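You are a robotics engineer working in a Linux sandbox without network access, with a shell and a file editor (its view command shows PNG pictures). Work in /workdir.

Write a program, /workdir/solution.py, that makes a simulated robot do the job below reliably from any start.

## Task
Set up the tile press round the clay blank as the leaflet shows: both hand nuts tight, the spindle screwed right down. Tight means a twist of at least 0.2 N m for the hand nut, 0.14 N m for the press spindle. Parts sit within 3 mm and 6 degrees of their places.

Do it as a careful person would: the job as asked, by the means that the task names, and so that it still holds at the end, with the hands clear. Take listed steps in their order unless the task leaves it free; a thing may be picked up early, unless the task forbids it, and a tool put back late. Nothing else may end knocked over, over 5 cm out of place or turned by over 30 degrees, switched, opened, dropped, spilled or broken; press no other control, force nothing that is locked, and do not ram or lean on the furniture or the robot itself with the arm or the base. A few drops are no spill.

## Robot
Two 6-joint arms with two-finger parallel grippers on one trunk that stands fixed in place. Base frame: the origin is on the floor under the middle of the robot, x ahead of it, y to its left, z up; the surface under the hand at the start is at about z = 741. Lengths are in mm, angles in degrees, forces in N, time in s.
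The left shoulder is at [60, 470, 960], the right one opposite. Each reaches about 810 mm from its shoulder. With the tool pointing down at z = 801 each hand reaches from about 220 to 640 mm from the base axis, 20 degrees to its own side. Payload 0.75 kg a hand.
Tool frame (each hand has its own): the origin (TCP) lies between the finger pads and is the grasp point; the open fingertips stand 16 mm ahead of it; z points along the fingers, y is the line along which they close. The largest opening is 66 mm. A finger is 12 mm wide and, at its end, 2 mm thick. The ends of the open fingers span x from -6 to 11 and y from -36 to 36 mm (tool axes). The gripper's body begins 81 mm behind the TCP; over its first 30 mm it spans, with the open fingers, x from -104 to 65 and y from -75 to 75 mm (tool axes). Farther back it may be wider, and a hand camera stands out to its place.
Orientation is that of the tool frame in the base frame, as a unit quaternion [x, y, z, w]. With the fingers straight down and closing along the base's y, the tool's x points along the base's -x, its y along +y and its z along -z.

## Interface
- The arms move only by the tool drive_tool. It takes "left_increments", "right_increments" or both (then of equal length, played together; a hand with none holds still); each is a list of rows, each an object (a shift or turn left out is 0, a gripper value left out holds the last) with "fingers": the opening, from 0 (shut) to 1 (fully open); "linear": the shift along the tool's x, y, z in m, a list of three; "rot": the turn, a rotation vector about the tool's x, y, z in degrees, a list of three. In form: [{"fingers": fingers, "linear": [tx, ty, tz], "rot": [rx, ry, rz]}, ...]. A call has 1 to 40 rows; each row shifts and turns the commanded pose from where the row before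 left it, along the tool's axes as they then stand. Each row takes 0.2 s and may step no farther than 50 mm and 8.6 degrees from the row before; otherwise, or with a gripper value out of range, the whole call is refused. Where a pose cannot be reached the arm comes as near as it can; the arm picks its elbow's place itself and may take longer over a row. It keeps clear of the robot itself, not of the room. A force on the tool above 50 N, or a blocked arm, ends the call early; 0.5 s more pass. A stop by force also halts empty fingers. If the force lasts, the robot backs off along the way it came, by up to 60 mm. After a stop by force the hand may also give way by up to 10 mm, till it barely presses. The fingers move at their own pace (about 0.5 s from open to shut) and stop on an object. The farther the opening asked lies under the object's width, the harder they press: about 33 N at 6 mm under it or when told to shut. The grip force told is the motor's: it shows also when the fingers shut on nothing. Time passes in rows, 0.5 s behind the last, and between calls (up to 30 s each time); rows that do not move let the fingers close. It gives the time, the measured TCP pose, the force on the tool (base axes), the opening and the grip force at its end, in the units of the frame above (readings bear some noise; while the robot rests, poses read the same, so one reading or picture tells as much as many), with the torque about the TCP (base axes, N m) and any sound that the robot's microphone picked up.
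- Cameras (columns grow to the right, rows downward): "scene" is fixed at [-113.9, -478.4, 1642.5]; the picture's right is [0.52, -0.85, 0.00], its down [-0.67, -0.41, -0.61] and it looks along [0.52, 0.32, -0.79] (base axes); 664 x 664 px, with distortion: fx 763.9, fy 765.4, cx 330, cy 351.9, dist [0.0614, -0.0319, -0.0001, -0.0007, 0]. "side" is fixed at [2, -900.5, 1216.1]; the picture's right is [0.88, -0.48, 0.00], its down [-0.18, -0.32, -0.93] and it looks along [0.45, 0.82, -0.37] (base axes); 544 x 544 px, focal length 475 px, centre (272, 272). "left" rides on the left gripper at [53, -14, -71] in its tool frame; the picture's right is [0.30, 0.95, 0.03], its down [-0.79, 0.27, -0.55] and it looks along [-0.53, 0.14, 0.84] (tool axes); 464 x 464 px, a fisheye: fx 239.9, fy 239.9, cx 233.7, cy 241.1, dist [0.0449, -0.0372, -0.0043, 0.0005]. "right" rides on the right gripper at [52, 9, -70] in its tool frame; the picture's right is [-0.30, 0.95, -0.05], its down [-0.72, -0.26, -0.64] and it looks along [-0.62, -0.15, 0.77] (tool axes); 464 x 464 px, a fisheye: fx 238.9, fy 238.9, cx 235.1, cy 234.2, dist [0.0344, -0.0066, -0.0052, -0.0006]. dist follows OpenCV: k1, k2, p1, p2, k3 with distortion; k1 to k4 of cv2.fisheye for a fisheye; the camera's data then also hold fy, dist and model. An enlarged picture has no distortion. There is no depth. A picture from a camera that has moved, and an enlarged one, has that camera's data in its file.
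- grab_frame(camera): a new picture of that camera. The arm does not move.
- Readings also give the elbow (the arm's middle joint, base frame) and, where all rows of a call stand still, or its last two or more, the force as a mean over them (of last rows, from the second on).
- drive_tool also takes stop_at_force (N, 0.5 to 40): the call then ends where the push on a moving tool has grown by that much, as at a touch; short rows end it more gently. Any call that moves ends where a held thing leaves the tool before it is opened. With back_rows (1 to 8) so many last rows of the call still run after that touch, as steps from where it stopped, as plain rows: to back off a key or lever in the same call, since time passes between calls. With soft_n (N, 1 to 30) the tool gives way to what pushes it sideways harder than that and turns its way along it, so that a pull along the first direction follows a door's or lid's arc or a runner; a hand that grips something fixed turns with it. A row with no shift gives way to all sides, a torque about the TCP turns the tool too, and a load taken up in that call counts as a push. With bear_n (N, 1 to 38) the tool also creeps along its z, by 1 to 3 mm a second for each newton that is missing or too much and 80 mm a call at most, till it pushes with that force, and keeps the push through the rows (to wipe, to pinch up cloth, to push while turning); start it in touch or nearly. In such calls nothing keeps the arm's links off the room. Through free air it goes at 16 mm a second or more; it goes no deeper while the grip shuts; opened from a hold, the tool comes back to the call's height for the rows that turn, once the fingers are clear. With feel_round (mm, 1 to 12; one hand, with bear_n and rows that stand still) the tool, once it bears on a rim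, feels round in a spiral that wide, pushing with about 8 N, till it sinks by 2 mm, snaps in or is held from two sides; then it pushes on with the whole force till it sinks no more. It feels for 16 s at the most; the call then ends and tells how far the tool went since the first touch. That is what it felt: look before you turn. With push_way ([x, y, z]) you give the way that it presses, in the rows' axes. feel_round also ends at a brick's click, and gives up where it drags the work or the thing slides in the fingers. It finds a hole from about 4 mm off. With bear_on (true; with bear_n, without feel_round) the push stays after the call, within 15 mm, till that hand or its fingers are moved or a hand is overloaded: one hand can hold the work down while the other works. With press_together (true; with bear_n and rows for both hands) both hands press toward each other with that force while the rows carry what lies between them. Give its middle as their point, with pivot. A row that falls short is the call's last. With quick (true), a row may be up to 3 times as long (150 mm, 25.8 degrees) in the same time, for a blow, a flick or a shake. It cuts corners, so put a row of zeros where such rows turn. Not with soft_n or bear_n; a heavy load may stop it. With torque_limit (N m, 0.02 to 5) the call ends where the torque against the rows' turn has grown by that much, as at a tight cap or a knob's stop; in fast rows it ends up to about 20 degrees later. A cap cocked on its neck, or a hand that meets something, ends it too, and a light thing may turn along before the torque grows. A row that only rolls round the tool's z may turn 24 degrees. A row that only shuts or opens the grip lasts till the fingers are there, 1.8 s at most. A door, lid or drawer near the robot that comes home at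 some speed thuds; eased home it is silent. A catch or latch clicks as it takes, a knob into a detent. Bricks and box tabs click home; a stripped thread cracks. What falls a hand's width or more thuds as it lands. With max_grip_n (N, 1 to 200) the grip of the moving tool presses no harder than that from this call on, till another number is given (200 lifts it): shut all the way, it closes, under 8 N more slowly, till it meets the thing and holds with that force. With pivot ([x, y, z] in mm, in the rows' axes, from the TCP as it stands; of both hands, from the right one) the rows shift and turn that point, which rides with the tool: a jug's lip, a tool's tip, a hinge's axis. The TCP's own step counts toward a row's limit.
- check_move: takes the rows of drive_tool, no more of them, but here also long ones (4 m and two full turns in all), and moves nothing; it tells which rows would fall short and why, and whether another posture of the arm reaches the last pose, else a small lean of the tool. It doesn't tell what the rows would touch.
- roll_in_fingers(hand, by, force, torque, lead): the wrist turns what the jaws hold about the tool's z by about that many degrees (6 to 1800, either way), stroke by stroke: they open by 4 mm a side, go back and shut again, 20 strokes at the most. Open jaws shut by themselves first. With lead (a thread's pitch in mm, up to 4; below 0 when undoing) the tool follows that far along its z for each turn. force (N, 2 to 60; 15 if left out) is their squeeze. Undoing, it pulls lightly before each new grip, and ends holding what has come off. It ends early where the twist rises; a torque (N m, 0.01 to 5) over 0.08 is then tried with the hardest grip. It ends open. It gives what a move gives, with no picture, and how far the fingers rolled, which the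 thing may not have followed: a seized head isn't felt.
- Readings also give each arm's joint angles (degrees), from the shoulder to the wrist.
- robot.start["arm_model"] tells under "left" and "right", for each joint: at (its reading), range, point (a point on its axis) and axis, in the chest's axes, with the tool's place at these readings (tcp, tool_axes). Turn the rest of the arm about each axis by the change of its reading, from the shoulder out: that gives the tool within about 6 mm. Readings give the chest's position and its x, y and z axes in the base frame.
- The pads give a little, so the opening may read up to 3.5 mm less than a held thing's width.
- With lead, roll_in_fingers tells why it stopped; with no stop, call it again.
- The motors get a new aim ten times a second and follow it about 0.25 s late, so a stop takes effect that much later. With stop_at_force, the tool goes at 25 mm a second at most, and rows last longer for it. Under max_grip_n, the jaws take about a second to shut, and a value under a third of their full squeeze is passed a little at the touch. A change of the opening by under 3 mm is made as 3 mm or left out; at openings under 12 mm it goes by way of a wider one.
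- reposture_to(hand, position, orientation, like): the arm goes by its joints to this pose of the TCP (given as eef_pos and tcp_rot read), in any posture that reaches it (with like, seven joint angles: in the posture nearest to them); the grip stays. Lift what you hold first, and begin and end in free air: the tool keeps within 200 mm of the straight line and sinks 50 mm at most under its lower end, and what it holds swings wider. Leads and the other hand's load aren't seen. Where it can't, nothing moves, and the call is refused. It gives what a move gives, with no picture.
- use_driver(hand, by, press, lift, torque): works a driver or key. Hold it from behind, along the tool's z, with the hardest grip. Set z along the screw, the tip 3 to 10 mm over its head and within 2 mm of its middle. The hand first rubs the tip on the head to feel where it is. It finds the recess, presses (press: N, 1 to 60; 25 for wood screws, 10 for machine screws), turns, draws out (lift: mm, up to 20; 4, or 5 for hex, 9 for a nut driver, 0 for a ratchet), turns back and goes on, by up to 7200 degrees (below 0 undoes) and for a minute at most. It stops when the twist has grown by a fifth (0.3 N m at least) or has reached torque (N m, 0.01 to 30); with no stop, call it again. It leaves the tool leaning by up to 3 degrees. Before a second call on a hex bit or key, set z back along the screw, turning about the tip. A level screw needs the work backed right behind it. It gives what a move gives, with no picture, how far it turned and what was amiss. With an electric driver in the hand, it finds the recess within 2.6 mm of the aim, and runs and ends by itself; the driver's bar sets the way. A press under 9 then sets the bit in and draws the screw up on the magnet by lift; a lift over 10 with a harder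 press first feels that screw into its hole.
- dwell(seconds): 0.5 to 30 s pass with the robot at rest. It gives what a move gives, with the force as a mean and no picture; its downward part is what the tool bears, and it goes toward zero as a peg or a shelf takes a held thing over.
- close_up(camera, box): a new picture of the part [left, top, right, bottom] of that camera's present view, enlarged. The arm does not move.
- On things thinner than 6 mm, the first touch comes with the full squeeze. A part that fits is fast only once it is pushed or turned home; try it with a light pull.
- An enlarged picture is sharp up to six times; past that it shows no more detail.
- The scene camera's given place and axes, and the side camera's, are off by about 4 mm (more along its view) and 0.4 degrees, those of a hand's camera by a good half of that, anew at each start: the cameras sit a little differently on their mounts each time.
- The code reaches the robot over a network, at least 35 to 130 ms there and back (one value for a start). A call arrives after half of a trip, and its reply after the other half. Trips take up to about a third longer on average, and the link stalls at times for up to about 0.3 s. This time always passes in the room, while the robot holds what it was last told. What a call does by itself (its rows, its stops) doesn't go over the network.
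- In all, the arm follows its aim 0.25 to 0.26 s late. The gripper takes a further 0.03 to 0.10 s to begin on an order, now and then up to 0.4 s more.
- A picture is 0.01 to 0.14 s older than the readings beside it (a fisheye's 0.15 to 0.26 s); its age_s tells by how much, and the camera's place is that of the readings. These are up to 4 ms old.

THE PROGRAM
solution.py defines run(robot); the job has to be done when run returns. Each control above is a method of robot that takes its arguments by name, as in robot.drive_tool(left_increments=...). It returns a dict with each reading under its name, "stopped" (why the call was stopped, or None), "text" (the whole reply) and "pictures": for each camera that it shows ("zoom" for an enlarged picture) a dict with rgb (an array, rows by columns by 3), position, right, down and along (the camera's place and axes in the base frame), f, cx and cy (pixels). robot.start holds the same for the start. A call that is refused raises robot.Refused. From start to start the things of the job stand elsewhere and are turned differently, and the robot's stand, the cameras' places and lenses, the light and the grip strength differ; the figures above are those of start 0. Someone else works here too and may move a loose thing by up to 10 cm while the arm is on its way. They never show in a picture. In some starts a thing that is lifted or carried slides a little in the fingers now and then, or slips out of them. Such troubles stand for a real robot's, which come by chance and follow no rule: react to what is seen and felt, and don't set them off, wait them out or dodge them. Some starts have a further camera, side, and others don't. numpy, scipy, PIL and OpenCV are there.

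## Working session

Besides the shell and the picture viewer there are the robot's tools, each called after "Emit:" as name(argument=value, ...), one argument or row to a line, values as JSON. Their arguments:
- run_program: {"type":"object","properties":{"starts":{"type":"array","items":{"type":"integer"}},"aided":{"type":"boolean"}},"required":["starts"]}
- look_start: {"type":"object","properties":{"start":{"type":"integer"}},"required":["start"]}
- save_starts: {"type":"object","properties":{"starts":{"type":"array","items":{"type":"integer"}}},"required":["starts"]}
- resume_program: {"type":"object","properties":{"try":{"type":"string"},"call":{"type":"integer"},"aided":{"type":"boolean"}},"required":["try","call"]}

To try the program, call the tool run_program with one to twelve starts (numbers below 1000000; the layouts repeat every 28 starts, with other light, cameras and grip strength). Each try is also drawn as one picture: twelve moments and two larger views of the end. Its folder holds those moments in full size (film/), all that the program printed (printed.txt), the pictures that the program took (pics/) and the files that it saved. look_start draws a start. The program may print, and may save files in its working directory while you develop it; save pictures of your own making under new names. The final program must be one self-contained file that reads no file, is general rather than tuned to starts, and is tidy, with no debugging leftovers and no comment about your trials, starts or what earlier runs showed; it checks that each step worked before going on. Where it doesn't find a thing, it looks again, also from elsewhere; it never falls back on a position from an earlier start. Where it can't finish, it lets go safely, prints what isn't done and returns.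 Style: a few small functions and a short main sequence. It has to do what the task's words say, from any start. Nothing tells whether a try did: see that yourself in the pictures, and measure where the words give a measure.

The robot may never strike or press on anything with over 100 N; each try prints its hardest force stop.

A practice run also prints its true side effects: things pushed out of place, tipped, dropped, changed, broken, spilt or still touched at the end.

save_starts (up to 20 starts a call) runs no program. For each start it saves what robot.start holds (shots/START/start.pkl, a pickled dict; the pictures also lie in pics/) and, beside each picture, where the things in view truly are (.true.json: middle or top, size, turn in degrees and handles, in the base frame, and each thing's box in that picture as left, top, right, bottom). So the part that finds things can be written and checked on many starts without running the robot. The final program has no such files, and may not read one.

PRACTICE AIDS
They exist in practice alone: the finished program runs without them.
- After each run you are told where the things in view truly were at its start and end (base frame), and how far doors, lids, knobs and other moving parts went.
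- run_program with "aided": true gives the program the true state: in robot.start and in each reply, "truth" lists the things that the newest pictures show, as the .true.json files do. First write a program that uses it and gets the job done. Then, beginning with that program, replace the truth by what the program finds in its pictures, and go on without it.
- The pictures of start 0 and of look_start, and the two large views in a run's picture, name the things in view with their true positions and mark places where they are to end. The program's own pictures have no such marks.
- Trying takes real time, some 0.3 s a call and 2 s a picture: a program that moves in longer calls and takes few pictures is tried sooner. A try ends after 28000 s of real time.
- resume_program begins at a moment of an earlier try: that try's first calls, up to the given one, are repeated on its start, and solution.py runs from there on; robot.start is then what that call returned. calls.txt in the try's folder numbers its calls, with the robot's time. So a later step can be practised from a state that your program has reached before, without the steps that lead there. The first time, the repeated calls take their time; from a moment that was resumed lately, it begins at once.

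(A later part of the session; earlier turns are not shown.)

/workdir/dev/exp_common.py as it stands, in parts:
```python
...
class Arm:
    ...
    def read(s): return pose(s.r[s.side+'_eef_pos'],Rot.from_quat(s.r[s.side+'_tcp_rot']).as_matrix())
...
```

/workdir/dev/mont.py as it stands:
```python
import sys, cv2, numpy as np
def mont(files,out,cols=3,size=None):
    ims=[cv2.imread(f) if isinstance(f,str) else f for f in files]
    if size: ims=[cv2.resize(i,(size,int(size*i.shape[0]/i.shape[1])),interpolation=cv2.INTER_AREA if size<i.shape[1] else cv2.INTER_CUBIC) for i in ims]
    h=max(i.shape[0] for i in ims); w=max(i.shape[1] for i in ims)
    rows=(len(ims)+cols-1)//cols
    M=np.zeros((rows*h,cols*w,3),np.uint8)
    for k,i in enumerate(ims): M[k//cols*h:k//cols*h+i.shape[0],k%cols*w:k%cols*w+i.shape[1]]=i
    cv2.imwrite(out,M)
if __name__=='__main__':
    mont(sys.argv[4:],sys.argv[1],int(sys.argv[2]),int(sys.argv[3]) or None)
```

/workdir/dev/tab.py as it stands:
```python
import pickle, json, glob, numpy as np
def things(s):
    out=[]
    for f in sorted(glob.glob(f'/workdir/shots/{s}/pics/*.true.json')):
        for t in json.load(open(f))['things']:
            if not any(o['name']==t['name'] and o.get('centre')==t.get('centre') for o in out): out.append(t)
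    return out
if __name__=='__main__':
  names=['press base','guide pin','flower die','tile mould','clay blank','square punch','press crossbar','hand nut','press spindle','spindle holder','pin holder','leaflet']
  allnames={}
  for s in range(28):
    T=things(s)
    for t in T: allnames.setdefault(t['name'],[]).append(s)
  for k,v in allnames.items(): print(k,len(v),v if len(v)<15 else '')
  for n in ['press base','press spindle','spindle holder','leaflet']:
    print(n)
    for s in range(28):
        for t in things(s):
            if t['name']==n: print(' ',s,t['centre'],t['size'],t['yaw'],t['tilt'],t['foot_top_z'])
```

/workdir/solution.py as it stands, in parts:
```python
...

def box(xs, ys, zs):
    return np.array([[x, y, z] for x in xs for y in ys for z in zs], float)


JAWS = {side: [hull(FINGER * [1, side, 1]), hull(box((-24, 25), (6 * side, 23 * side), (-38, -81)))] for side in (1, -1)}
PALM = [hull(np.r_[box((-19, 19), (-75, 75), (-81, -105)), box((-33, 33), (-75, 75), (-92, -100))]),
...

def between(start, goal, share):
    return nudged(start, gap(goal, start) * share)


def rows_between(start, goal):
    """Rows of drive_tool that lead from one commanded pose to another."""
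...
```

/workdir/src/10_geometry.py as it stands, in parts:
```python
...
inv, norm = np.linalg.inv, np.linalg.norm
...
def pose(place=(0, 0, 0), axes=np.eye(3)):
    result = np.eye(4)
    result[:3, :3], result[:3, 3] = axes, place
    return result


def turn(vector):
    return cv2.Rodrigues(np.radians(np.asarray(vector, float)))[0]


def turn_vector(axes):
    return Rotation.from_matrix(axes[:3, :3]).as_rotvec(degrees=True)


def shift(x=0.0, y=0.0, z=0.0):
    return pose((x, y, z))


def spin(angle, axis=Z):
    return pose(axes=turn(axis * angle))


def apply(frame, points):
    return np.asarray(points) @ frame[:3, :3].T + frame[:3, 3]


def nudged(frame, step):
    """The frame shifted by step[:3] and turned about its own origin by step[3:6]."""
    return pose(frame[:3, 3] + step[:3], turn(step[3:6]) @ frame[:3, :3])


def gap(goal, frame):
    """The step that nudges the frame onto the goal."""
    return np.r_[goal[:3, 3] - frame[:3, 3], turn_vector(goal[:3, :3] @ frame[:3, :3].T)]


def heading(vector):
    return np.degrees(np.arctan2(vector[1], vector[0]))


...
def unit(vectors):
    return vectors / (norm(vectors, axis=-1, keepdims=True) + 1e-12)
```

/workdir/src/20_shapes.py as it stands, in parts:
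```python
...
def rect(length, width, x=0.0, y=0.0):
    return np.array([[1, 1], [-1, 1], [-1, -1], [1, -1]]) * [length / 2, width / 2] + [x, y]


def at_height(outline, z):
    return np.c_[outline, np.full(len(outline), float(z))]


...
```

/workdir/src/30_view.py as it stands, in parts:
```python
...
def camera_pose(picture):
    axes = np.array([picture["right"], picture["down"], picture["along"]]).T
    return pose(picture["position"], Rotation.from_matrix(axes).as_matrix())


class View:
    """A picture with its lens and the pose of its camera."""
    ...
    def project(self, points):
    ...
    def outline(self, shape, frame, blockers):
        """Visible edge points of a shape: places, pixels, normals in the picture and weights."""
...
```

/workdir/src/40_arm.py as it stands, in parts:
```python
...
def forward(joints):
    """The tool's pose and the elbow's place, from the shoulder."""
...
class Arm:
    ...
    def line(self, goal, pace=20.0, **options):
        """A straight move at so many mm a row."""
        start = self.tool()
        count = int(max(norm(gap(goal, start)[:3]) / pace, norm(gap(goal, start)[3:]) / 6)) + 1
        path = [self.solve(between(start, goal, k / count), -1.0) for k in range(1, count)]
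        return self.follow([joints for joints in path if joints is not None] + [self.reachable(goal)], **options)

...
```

Emit:
run_program(
  starts=[0,5],
)

```text
start 0: the program ran to its end; ended at 170 s after 182 calls; force stops 0; side effects: none; picture: runs/009_start0/film.png
truly, at the start (base frame, mm): press base middle [530.0, -102.0, 799.0], turned 172.0 degrees; guide pin middle [388.0, -100.0, 767.0], turned -105.0 degrees; guide pin middle [362.0, -126.0, 767.0], turned 76.0 degrees; flower die middle [413.0, 75.0, 747.0], turned 64.0 degrees; tile mould middle [474.0, 247.0, 750.0], turned 147.0 degrees; clay blank middle [409.0, -344.0, 746.0], turned 69.0 degrees; square punch middle [566.0, -225.0, 754.0], turned -171.0 degrees; press crossbar middle [409.0, -240.0, 750.0], turned -163.0 degrees; hand nut middle [277.0, -315.0, 748.0], turned 38.0 degrees; hand nut middle [303.0, 222.0, 748.0], turned 13.0 degrees; press spindle middle [655.0, -404.0, 756.0], turned -132.0 degrees; spindle holder middle [516.0, -387.0, 760.0], turned -62.0 degrees; pin holder middle [375.0, -113.0, 750.0], turned -134.0 degrees; folded orange t-shirt middle [407.0, 430.0, 770.0]; folded orange t-shirt middle [403.0, 422.0, 750.0]; leaflet middle [769.0, -45.0, 884.0], turned -96.0 degrees
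truly, at the end (base frame, mm): press base middle [530.0, -102.0, 799.0], turned 172.0 degrees; guide pin middle [388.0, -100.0, 767.0], turned -105.0 degrees; guide pin middle [362.0, -126.0, 767.0], turned 76.0 degrees; flower die middle [413.0, 75.0, 747.0], turned 64.0 degrees; tile mould middle [474.0, 247.0, 750.0], turned 147.0 degrees; clay blank middle [409.0, -344.0, 746.0], turned 69.0 degrees; square punch middle [566.0, -225.0, 754.0], turned -171.0 degrees; press crossbar middle [409.0, -240.0, 750.0], turned -163.0 degrees; hand nut middle [277.0, -315.0, 748.0], turned 38.0 degrees; hand nut middle [303.0, 222.0, 748.0], turned 13.0 degrees; press spindle middle [655.0, -404.0, 756.0], turned -132.0 degrees; spindle holder middle [516.0, -387.0, 760.0], turned -62.0 degrees; pin holder middle [375.0, -113.0, 750.0], turned -134.0 degrees; folded orange t-shirt middle [407.0, 430.0, 770.0]; folded orange t-shirt middle [403.0, 422.0, 750.0]
[ 0.02   0.998 -0.012 -0.051] [ 304.2 -353.8  860.9]

start 5: the program ran to its end; ended at 168 s after 182 calls; force stops 0; side effects: none; picture: runs/009_start5/film.png
truly, at the start (base frame, mm): press base middle [496.0, 100.0, 791.0], turned -155.0 degrees; guide pin middle [280.0, 278.0, 758.0], turned -81.0 degrees; guide pin middle [286.0, 240.0, 758.0], turned -81.0 degrees; flower die middle [551.0, 248.0, 737.0], turned -70.0 degrees; tile mould middle [411.0, 235.0, 740.0], turned 159.0 degrees; clay blank middle [364.0, 333.0, 736.0], turned -90.0 degrees; square punch middle [354.0, -100.0, 744.0], turned -172.0 degrees; press crossbar middle [314.0, 89.0, 740.0], turned 81.0 degrees; hand nut middle [408.0, -55.0, 738.0], turned -67.0 degrees; hand nut middle [423.0, -130.0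, 738.0], turned 50.0 degrees; press spindle middle [583.0, -67.0, 746.0], turned -75.0 degrees; pin holder middle [283.0, 259.0, 740.0], turned -81.0 degrees; spindle holder middle [518.0, -111.0, 764.0], turned -43.0 degrees; leaflet middle [754.0, 188.0, 866.0], turned -87.0 degrees
truly, at the end (base frame, mm): press base middle [496.0, 100.0, 791.0], turned -155.0 degrees; guide pin middle [280.0, 278.0, 758.0], turned -81.0 degrees; guide pin middle [286.0, 240.0, 758.0], turned -81.0 degrees; flower die middle [551.0, 248.0, 737.0], turned -70.0 degrees; tile mould middle [411.0, 235.0, 740.0], turned 159.0 degrees; clay blank middle [364.0, 333.0, 736.0], turned -90.0 degrees; square punch middle [354.0, -100.0, 744.0], turned -172.0 degrees; press crossbar middle [314.0, 89.0, 740.0], turned 81.0 degrees; hand nut middle [408.0, -55.0, 738.0], turned -67.0 degrees; hand nut middle [423.0, -130.0, 738.0], turned 50.0 degrees; press spindle middle [583.0, -67.0, 746.0], turned -75.0 degrees; spindle holder middle [518.0, -111.0, 764.0], turned -43.0 degrees; folded orange t-shirt middle [400.0, 717.0, 760.0]; pin holder middle [283.0, 259.0, 740.0], turned -81.0 degrees; folded orange t-shirt middle [400.0, 708.0, 740.0]
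[ 0.015  0.999 -0.009 -0.049] [ 304.  -347.5  862.1]
```

```bash
cd /workdir && cat > dev/plot.py <<'EOF'
import numpy as np,cv2
def plot(series,w=620,h=260,title='',ylim=None):
    img=np.full((h,w,3),255,np.uint8)
    xs=np.concatenate([s[0] for s in series]); ys=np.concatenate([s[1] for s in series])
    x0,x1=xs.min(),xs.max(); y0,y1=ylim or (ys.min(),ys.max())
    f=lambda x,y:(int(40+(x-x0)/(x1-x0+1e-9)*(w-50)),int(h-20-(y-y0)/(y1-y0+1e-9)*(h-40)))
    for y in np.linspace(y0,y1,5): cv2.line(img,f(x0,y),f(x1,y),(225,225,225)); cv2.putText(img,f'{y:.2f}',(0,f(x0,y)[1]+4),0,.38,(0,0,0))
    for x in np.linspace(x0,x1,5): cv2.putText(img,f'{x:.1f}',(f(x,y0)[0]-18,h-4),0,.38,(0,0,0))
    for (x,y),c in zip(series,[(200,0,0),(0,0,200),(0,150,0),(0,150,200),(150,0,150),(0,0,0)]*4):
        P=[f(a,b) for a,b in zip(x,y)]
        for p,q in zip(P,P[1:]): cv2.line(img,p,q,c,1,cv2.LINE_AA)
        for p in P: cv2.circle(img,p,2,c,-1)
    cv2.putText(img,title,(50,14),0,.5,(0,0,0)); return img
EOF
python3 -c "
exec(open('dev/models.py').read())
from plot import plot
D=[pickle.load(open(f'runs/009_start{s}/fr.pkl','rb')) for s in (0,5)]
ims=[]
for j in range(6):
    ims.append(plot([(np.arange(len(d)),np.array([o[3][j]-o[2][j] for o in d])) for d in D],900,300,f'joint {j} lag'))
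mont(ims,'/tmp/v/a.png',2)
"
```

```text
(no output)
```

View /tmp/v/a.png

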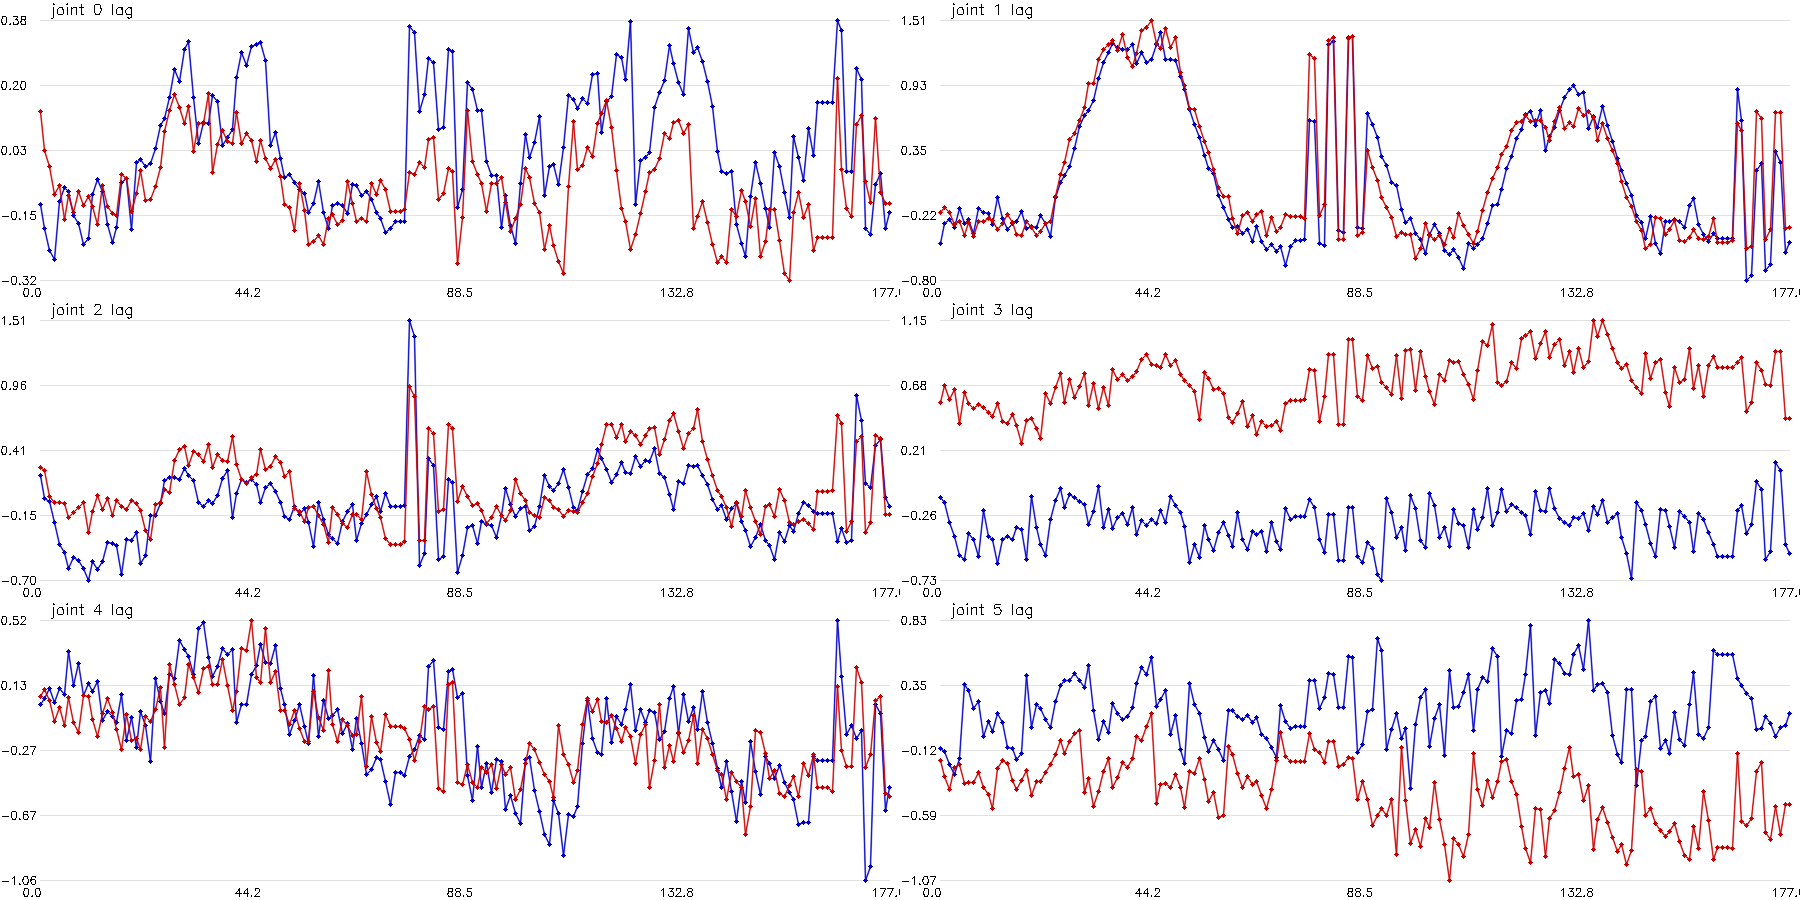

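```bash
cd /workdir && python3 -c "
exec(open('dev/models.py').read()); exec(open('src/40_arm.py').read())
from plot import plot
np.set_printoptions(suppress=True,precision=2,linewidth=200)
D=[pickle.load(open(f'runs/009_start{s}/fr.pkl','rb')) for s in (0,5)]
d=D[0]
for o in d[8:30]: print(o[3],o[4],gap(forward(o[3])[0],forward(o[2])[0]))
ims=[]
for j in range(6):
    ims.append(plot([(np.arange(len(d)),np.array([gap(spin(-o[2][0])@forward(o[3])[0],spin(-o[2][0])@forward(o[2])[0])[j] for o in d])) for d in D],900,300,f'cart {j} lag'))
mont(ims,'/tmp/v/a.png',2)
st=pickle.load(open('shots/0/start.pkl','rb')); print(st['arm_model']['right']); p=st['pictures']['right']; print({k:v for k,v in p.items() if k!='rgb'})
"
```

```text
[28.12 29.11 82.08 -0.06 71.58 29.17] [28.1 29.1  0.  82.1  0.  71.6 29. ] [ 3.47 -1.8   3.86 -0.26 -0.64 -0.19]
[28.11 29.19 82.13  0.38 71.48 29.01] [28.2 29.2  0.  82.1  0.3 71.6 29.1] [ 4.14 -0.69  4.47  0.17 -0.75 -0.12]
[28.18 29.3  82.16  0.29 71.66 29.22] [28.2 29.4  0.  82.1  0.3 71.8 29.2] [ 4.63 -0.98  4.97  0.02 -0.86 -0.14]
[28.34 29.33 82.44  0.36 71.71 29.25] [28.4 29.4  0.  82.4  0.3 71.7 29.3] [ 3.71 -0.47  4.96  0.   -0.86  0.06]
[28.43 29.69 82.49  0.29 71.87 29.48] [28.4 29.7  0.  82.5  0.3 71.8 29.4] [ 3.7  -0.75  3.35 -0.25 -0.74  0.04]
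[28.45 29.62 82.68  0.56 71.73 29.52] [28.4 29.7  0.  82.6  0.7 71.8 29.4] [ 4.2  -0.13  4.42  0.06 -0.97  0.  ]
[28.41 29.65 82.96  0.69 71.89 29.44] [28.4 29.7  0.  82.9  0.7 71.9 29.4] [ 3.7  -1.1   4.49  0.04 -0.85  0.09]
[28.42 29.82 83.07  0.76 71.95 29.52] [28.5 29.9  0.  83.   0.7 72.  29.5] [ 4.   -1.47  4.05  0.01 -0.84  0.06]
[28.51 29.95 83.17  0.95 72.02 29.55] [28.5 30.   0.  83.1  1.  72.1 29.5] [ 3.91 -0.84  4.    0.11 -0.84  0.14]
[28.68 30.16 83.04  1.03 72.29 29.69] [28.7 30.2  0.  83.1  1.1 72.2 29.7] [ 4.02  0.3   4.44  0.09 -0.83  0.23]
[28.74 30.13 83.46  0.92 72.11 30.36] [28.7 30.2  0.  83.4  1.1 72.2 30.2] [ 3.94 -0.46  4.17 -0.07 -1.07 -0.24]
[28.65 30.27 83.57  1.48 72.35 30.08] [28.7 30.3  0.  83.5  1.4 72.4 30.1] [ 3.36 -0.31  4.09  0.26 -0.72 -0.18]
[28.88 30.38 83.76  1.35 72.27 30.35] [28.9 30.5  0.  83.6  1.4 72.4 30.3] [ 3.28  0.44  3.8   0.13 -0.94 -0.08]
[28.94 30.61 83.62  1.33 72.58 30.42] [28.9 30.6  0.  83.7  1.4 72.6 30.3] [ 3.91  0.4   4.11 -0.   -0.93  0.02]
[28.97 30.66 83.81  1.35 72.6  30.44] [28.9 30.6  0.  83.9  1.4 72.6 30.4] [ 4.14  0.06  4.31 -0.02 -1.04  0.11]
[29.03 30.66 84.26  1.71 72.48 30.48] [29.  30.8  0.  84.1  1.8 72.6 30.4] [ 2.88  0.42  3.69  0.2  -0.92  0.07]
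[29.02 30.89 84.15  1.74 72.89 30.57] [29.  30.9  0.  84.1  1.8 72.9 30.5] [ 0.44 -0.04  1.21 -0.13 -0.12 -0.13]
[29.03 30.9  84.12  1.73 72.64 30.59] [29.  30.9  0.  84.2  1.8 72.7 30.5] [-0.19  0.5  -0.29 -0.12 -0.01 -0.22]
[29.   30.84 84.21  1.5  72.47 30.52] [29.  30.9  0.  84.1  1.5 72.6 30.4] [-0.92 -0.26 -1.7  -0.32  0.1  -0.18]
[29.01 30.8  84.11  1.49 72.61 30.42] [29.  30.9  0.  84.   1.5 72.7 30.4] [-2.24 -0.11 -2.31 -0.41  0.44 -0.16]
[29.03 30.85 83.99  1.37 72.49 30.37] [29.  30.9  0.  84.   1.5 72.5 30.2] [-2.66  0.24 -3.63 -0.5   0.55 -0.13]
[28.95 30.92 83.85  1.24 72.62 30.23] [29.  30.9  0.  83.9  1.2 72.5 30.2] [-3.38 -0.5  -4.96 -0.7   0.89 -0.1 ]
{'at': [18.56, 10.98, 0.0, 84.6, -0.14, 85.33, 18.41], 'range': [[-175.0, 175.0], [-104.0, 70.0], [0.0, 0.0], [2.0, 178.0], [-175.0, 175.0], [-105.0, 126.0], [-175.0, 175.0]], 'point': [[60.0, -470.0, -48.1], [60.0, -470.0, 0.0], [60.0, -470.0, 0.0], [169.6, -433.2, 283.2], [358.3, -369.9, 263.7], [452.6, -338.2, 254.0], [451.1, -339.0, 149.3]], 'axis': [[0.0, 0.0, 1.0], [-0.3182, 0.948, 0.0], [0.0, 0.0, 0.0], [-0.3182, 0.948, 0.0], [0.9435, 0.3167, -0.0972], [-0.3184, 0.9479, -0.0023], [-0.0143, -0.0073, -0.9999]], 'slides': [False, False, False, False, False, False, False], 'tcp': [449.9, -339.7, 54.3], 'tool_axes': [[-0.9999, -0.0019, 0.0135], [-0.002, 1.0, -0.0072], [-0.0135, -0.0073, -0.9999]]}
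{'position': array([ 398.7, -330.4, 1084. ]), 'right': array([0.29, 0.95, 0.04]), 'down': array([ 0.73, -0.25,  0.63]), 'along': array([ 0.61, -0.16, -0.77]), 'f': 238.9, 'cx': 235.1, 'cy': 234.2, 'fy': 238.9, 'dist': array([ 0.03, -0.01, -0.01, -0.  ]), 'model': 'fisheye', 'age_s': 0.205}
```

View /tmp/v/a.png

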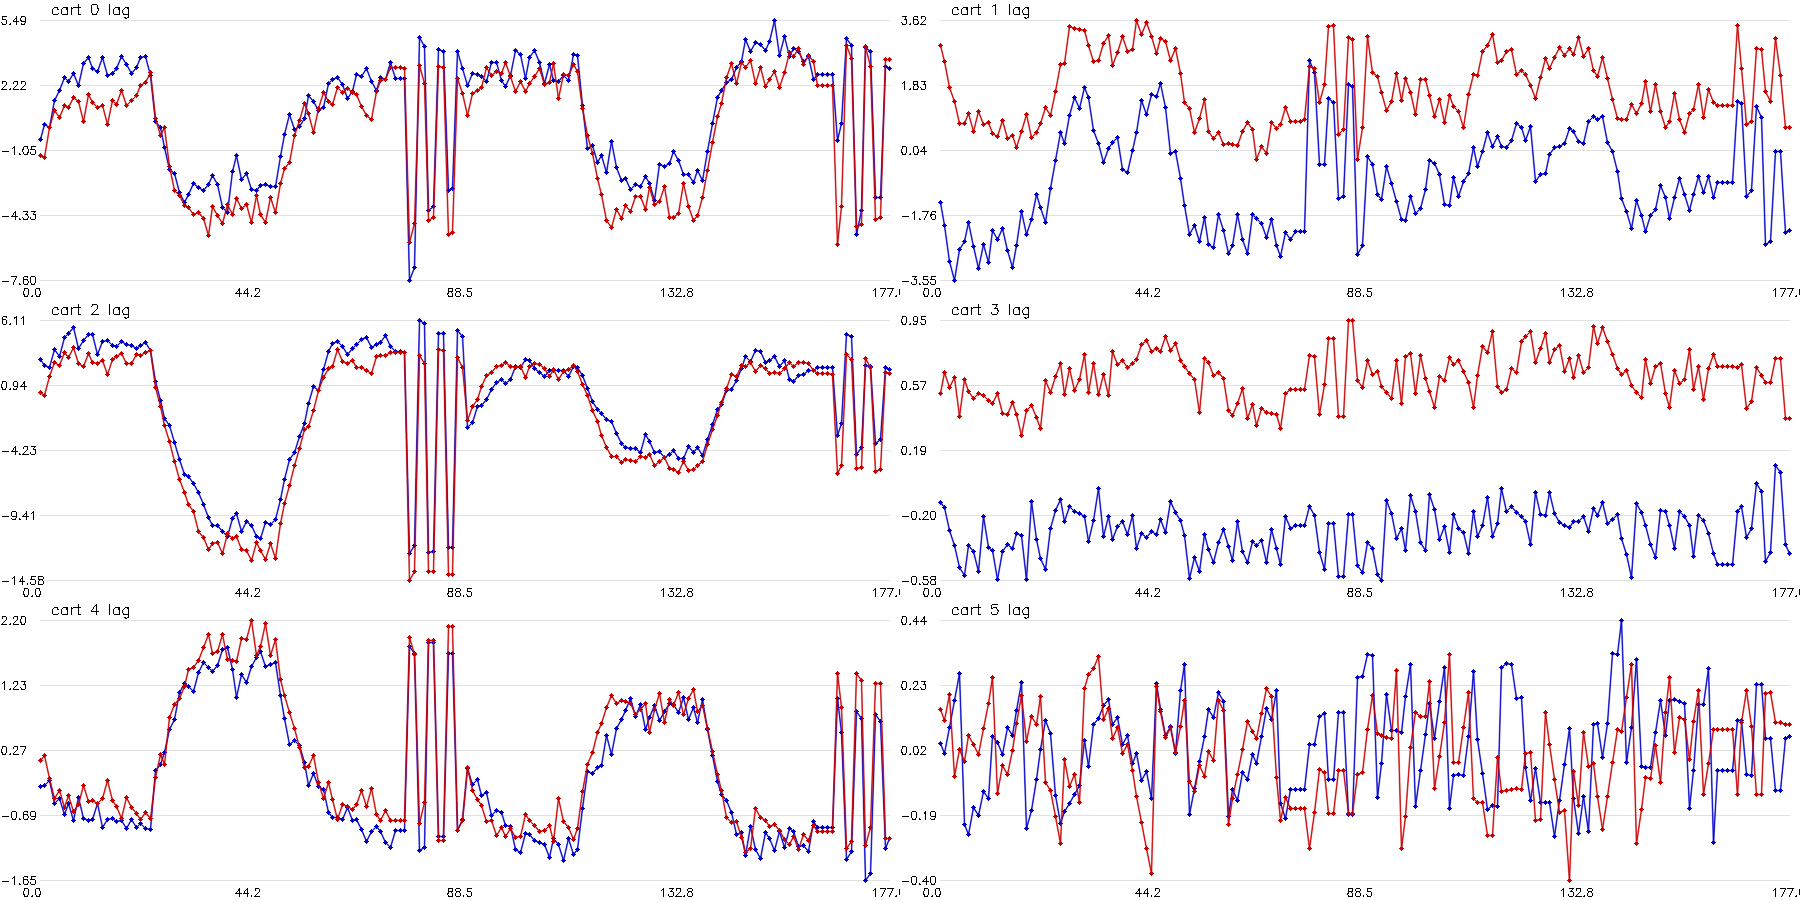

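```bash
cd /workdir
cat > dev/maps.py <<'EOF'
exec(open('/workdir/dev/models.py').read())
from tab import things
DIM={'press base':(200,100,(120,110,20)),'flower die':(100,56,(120,200,220)),'tile mould':(100,56,(130,130,130)),'clay blank':(43,43,(140,140,250)),'square punch':(45,45,(0,0,220)),'press crossbar':(190,32,(160,150,20)),'hand nut':(28,28,(0,0,0)),'pin holder':(80,44,(30,100,170)),'spindle holder':(70,70,(30,100,170)),'press spindle':(50,50,(200,0,200))}
ims=[]
for s in range(28):
    k=.4; im=np.full((270,480,3),255,np.uint8); f=lambda p:(int((600-p[1])*k),int((830-p[0])*k))
    for sy in(470,-470):
        for r,c in((560,(0,200,0)),(597,(200,200,200)),(712,(200,200,255))): cv2.circle(im,f((60,sy)),int(r*k),c,1)
    for t in things(s):
        if t['name'] in DIM: a,b,c=DIM[t['name']]
        else: a,b,c=t['size'][0],t['size'][1],(0,140,255) if 'shirt' in t['name'] else (200,200,200)
        P=apply(pose(t['centre'],turn(Z*t.get('yaw',0))),at_height(rect(a,b),0))
        cv2.fillPoly(im,[np.array([f(p) for p in P])],c)
    cv2.putText(im,str(s),(5,20),0,.7,(0,0,0),2); cv2.rectangle(im,(0,0),(479,269),(0,0,0)); ims.append(im)
mont(ims,'/tmp/v/maps.png',4)
EOF
python3 dev/maps.py
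```

```text
Traceback (most recent call last):
  File "/workdir/dev/maps.py", line 11, in <module>
    else: a,b,c=t['size'][0],t['size'][1],(0,140,255) if 'shirt' in t['name'] else (200,200,200)
                ~^^^^^^^^
KeyError: 'size'
```

View /tmp/v/maps.png

```text
The path /tmp/v/maps.png does not exist. Please provide a valid path.
```

```bash
cd /workdir && sed -i "s/else: a,b,c=t\['size'\]\[0\],t\['size'\]\[1\],/else: a,b,c=*t.get('size',(220,220))[:2],/" dev/maps.py && python3 dev/maps.py
```

```text
(no output)
```

View /tmp/v/maps.png

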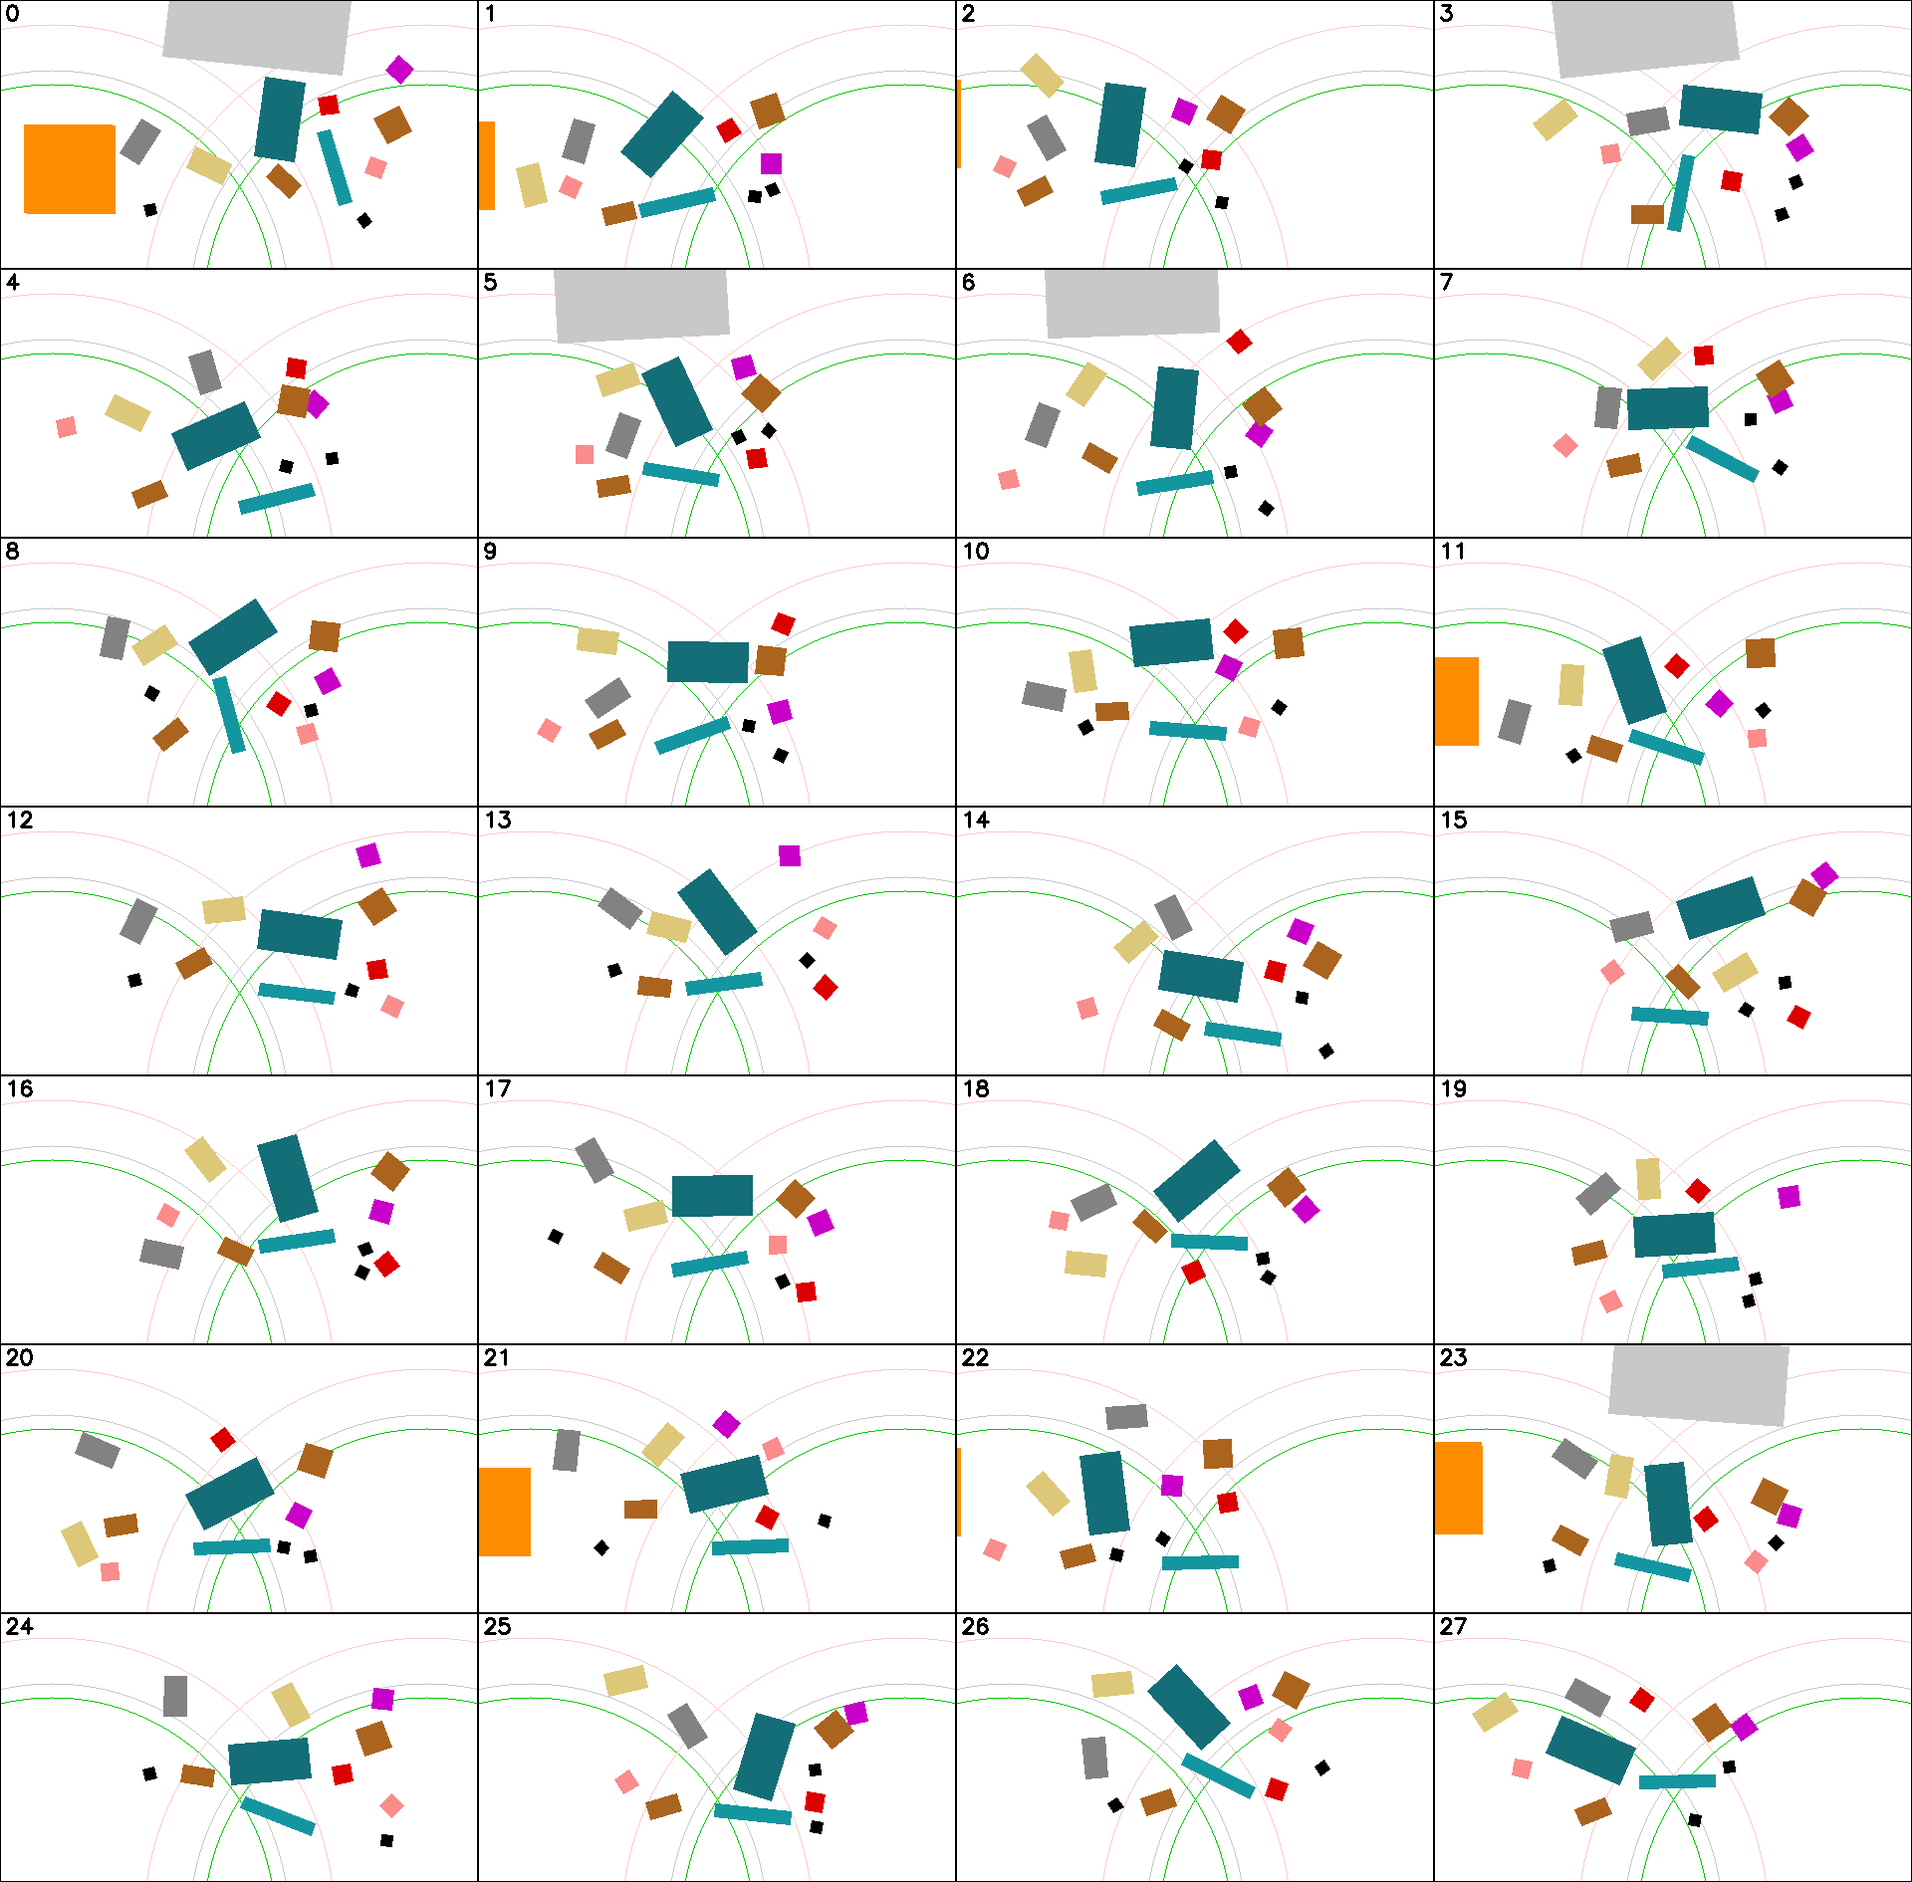

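```bash
cd /workdir && cat > src/40_arm.py <<'EOF'


# ---------------------------------------------------------------- arms

UPPER_ARM, FOREARM, HAND = np.array([59.55, 0, 300]), 300.0, 199.7
LOW_STOP = np.array([-175, -104, 22, -175, 8, -175]) + 2.0
HIGH_STOP = np.array([175, 70, 178, 175, 126, 175]) - 2.0
DOWN = spin(180, Y)
TIP = shift(4.4, 0, 16.3)
WIDE_OPEN = 66.0
FINGER = np.r_[box((-0.4, 9.2), (0, 1.8), [16.4]), box((-19.6, 19.6), (5.4, 22), [-38])]
JAW = [FINGER, box((-24, 25), (6, 23), (-38, -81))]
PALM = [np.r_[box((-19, 19), (-75, 75), (-81, -105)), box((-33, 33), (-75, 75), (-92, -100))],
        box((-35, 28), (-30, 30), (-100, -225)), box((-108, -35), (-26, 26), (-96, -145))]


def forward(joints):
    """The tool's pose, from the shoulder."""
    upper = turn(Z * joints[0]) @ turn(Y * joints[1])
    lower = upper @ turn(Y * joints[2])
    axes = lower @ turn(Z * joints[3]) @ turn(Y * joints[4]) @ turn(Z * joints[5])
    return pose(upper @ UPPER_ARM + lower[:, 2] * FOREARM + axes[:, 2] * HAND, axes)


def backward(frames):
    """The joint angles for tool poses given from the shoulder, whatever their stops."""
    wrist, upper = frames[..., :3, 3] - frames[..., :3, 2] * HAND, norm(UPPER_ARM)
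    span = np.clip(norm(wrist, axis=-1), 10, upper + FOREARM - 1e-3)
    crank, waist = np.arctan2(UPPER_ARM[0], UPPER_ARM[2]), np.arctan2(wrist[..., 1], wrist[..., 0])
    lift = np.arccos(unit(wrist)[..., 2]) - np.arccos((upper ** 2 + span ** 2 - FOREARM ** 2) / (2 * upper * span))
    bend = np.arccos((span ** 2 - upper ** 2 - FOREARM ** 2) / (2 * upper * FOREARM))
    axes = Rotation.from_euler("YZ", -np.stack([lift + bend, waist], -1)).as_matrix() @ frames[..., :3, :3]
    return np.degrees(np.stack([waist, lift - crank, bend + crank, np.arctan2(axes[..., 1, 2], axes[..., 0, 2]),
                                np.arccos(np.clip(axes[..., 2, 2], -1, 1)),
                                np.arctan2(axes[..., 2, 1], -axes[..., 2, 0])], -1))


def rows_between(start, goal):
    """Rows of drive_tool that lead from one commanded pose to another."""
    step = gap(goal, start)
    count = int(max(norm(step[:3]) / 48, norm(step[3:]) / 8.4)) + 1
    frames = [between(start, goal, k / count) for k in range(count + 1)]
    moves = [inv(a) @ b for a, b in zip(frames, frames[1:])]
    return [{"linear": (move[:3, 3] / 1000).tolist(), "rot": turn_vector(move).tolist()} for move in moves]


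def drag(joints, ways):
    """By how much friction makes each joint's reading differ from its command, given the way it last went."""
    reach = norm(forward(joints)[:2, 3])
    return np.where(ways > 0, [-0.12, -0.4, -0.2, -0.1, -0.15, -0.12], [0.12, 0.0025 * reach, 0.3, 0.1, 0.15, 0.12])


class Trouble(Exception):
    """A step did not work."""


class Arm:
    """One arm. Poses are true ones: the readings, corrected by the calibration in trim and mount."""

    def __init__(self, robot, side):
        self.robot, self.side, self.reply = robot, side, robot.start
        self.sign = 1 if side == "left" else -1
        self.shoulder = np.add(robot.start["chest position"], robot.start["arm_model"][side]["point"][1])
        self.lens = robot.start["pictures"][side]
        self.aim = self.reading()
        self.mount = inv(self.aim) @ camera_pose(self.lens)
        self.trim, self.bias, self.ways = np.zeros(9), np.zeros(6), np.ones(6)

    def value(self, name):
        return np.array(self.reply[f"{self.side}_{name}"])

    def reading(self):
        return pose(self.value("eef_pos"), Rotation.from_quat(self.value("tcp_rot")).as_matrix())

    def joints(self, read=None):
        return backward(pose(-self.shoulder) @ (self.reading() if read is None else read))

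    def tool(self, joints=None):
        joints = self.joints() if joints is None else joints
        return pose(self.shoulder + self.trim[6:]) @ forward(joints + self.trim[:6])

    def solve(self, frames):
        """The joint readings at which the tool has these poses."""
        return backward(pose(-self.shoulder - self.trim[6:]) @ frames) - self.trim[:6]

    def leeway(self, frames):
        """How many degrees the joints stay off their stops at these poses."""
        joints = self.solve(frames)
        return np.minimum(joints + np.minimum(self.trim[:6], 0) - LOW_STOP, HIGH_STOP - joints).min(-1)

    def hand(self, opening):
        """The corners of the hand's convex pieces, in the tool's frame."""
        jaws = [(piece + Y * opening / 2) * [1, side, 1] for piece in JAW for side in (1, -1)]
        return jaws + PALM + [apply(self.mount, box((-9, 9), (-9, 9), (-17, -1)))]

    def send(self, rows, aim, **options):
        """Plays rows that end at the commanded pose aim. Tells whether they ran to their end."""
        for first in range(0, len(rows), 40):
            self.reply = self.robot.drive_tool(**{f"{self.side}_increments": rows[first:first + 40]}, **options)
            if self.reply["stopped"]:
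                self.aim = self.reading()
                return False
        self.aim = aim
        return True

    def follow(self, path, free=True, **options):
        """Goes through a list of joint readings, commanding each joint ahead by its lag."""
        rows, aim = [], self.aim
        for before, joints in zip([self.joints()] + path, path):
            self.ways = np.where(abs(joints - before) > 0.05, np.sign(joints - before), self.ways)
            ahead = pose(self.shoulder) @ forward(joints - self.bias - drag(joints, self.ways))
            rows, aim = rows + rows_between(aim, ahead), ahead
        done = self.send(rows, aim, **options)
        if done and free:
            self.bias = np.clip(self.bias + 0.3 * (self.joints() - path[-1]), -1.5, 1.5)
        return done

    def reachable(self, frame):
        if self.leeway(frame) < -2:
            raise Trouble(f"the {self.side} arm cannot reach {frame[:3, 3].round()}")
        return self.solve(frame)

    def line(self, goal, pace=20.0, **options):
        """A straight move at so many mm a row."""
        start = self.tool()
        count = int(max(norm(gap(goal, start)[:3]) / pace, norm(gap(goal, start)[3:]) / 6)) + 1
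        frames = [between(start, goal, k / count) for k in range(1, count)]
        return self.follow([self.solve(f) for f in frames if self.leeway(f) > -2] + [self.reachable(goal)], **options)

    def swing(self, goal, pace=40.0):
        """A move by the joints, on which the tool keeps above the lower of its two ends."""
        start, end = self.joints(), self.reachable(goal)
        floor = min(self.tool()[2, 3], goal[2, 3])
        frames = [self.tool(joints) for joints in np.linspace(start, end, 13)]
        count = int(12 * max(max(norm(gap(b, a)[:3]) / pace, norm(gap(b, a)[3:]) / 7.5) for a, b in zip(frames, frames[1:])))
        path = []
        for joints in np.linspace(start, end, count + 2)[1:]:
            raised = shift(z=max(0, floor - self.tool(joints)[2, 3])) @ self.tool(joints)
            path.append(self.solve(raised) if self.leeway(raised) > 0 else joints)
        return self.follow(path)

    def grip(self, opening, force=200):
        self.send([{"fingers": min(1.0, float(opening) / WIDE_OPEN)}], self.aim, max_grip_n=force)
        return float(self.value("opening"))

    def look(self, points=None):
        """A picture from the hand's camera: the whole of it, or the part round these points."""
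        wide = View(self.lens, self.tool() @ self.mount)
        if points is None:
            picture = self.robot.grab_frame(camera=self.side)["pictures"][self.side]
        else:
            pixels = np.clip(wide.project(points), 0, wide.size)
            half = int(np.clip(np.ptp(pixels, axis=0).max() / 2 + 1, wide.size / 11, wide.size / 2))
            x, y = (int(c) for c in np.clip((pixels.min(0) + pixels.max(0)) / 2, half, wide.size - half))
            picture = self.robot.close_up(camera=self.side, box=[x - half, y - half, x + half, y + half])["pictures"]["zoom"]
        view = View(picture, wide.frame)
        view.arm, view.joints, view.opening = self, self.joints(), float(self.value("opening"))
        return view

    def rest_pose(self):
        return self.tool(np.array([10.0 * self.sign, -30, 120, 0, 90, 0]))
EOF
python3 - <<'EOF'
import re
s=open('/workdir/src/20_shapes.py').read()
s=s.replace('''def at_height(''','''def box(xs, ys, zs):
    return np.array([[x, y, z] for x in xs for y in ys for z in zs], float)


def at_height(''')
open('/workdir/src/20_shapes.py','w').write(s)
s=open('/workdir/src/10_geometry.py').read()
s=s.replace('''def heading(''','''def between(start, goal, share):
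    return nudged(start, gap(goal, start) * share)


def heading(''')
open('/workdir/src/10_geometry.py','w').write(s)
EOF
cat > dev/off.py <<'EOF'
import sys,glob,pickle,time,types,os
sys.path.insert(0,'/workdir/dev')
from mont import mont
from tab import things
for f in sorted(glob.glob('/workdir/src/*.py')): exec(compile(open(f).read(),f,'exec'))
np.set_printoptions(suppress=True,precision=2,linewidth=200)
SV=[0,2,3,7,8,12,13,15,21,22,24,27]
def load_survey(s,path=None):
    d=pickle.load(open(path or f'/workdir/runs/008_start{s}/survey.pkl','rb'))
    rob=types.SimpleNamespace(start=d['start']); arms={k:Arm(rob,k) for k in('left','right')}; views=[]
    for r in d['views']:
        a=arms[r['side']]; v=View(r['pic'],a.tool(r['joints'])@a.mount); v.arm,v.joints,v.opening=a,r['joints'],r['opening']; views.append(v)
    return list(arms.values()),views,d['start']
def draw(view,members,frame,img=None,col=(0,255,0),k=2,blockers=()):
    if img is None: img=cv2.resize(view.rgb[...,::-1],None,fx=k,fy=k,interpolation=cv2.INTER_CUBIC)
    for sh,loc in members:
        _,px,_,_=view.outline(sh,frame@loc,blockers)
        for p in px: cv2.circle(img,tuple(int(v) for v in ((p+.5)*k-.5)*16),14,col,-1,cv2.LINE_AA,4)
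    return img
EOF
python3 -c "
exec(open('dev/off.py').read())
ims=[]
for s in SV:
    arms,views,st=load_survey(s)
    ims+=[views[k].rgb[...,::-1] for k in (5,12)]
mont(ims,'/tmp/v/a.png',6,330)
"
```

```text
(no output)
```

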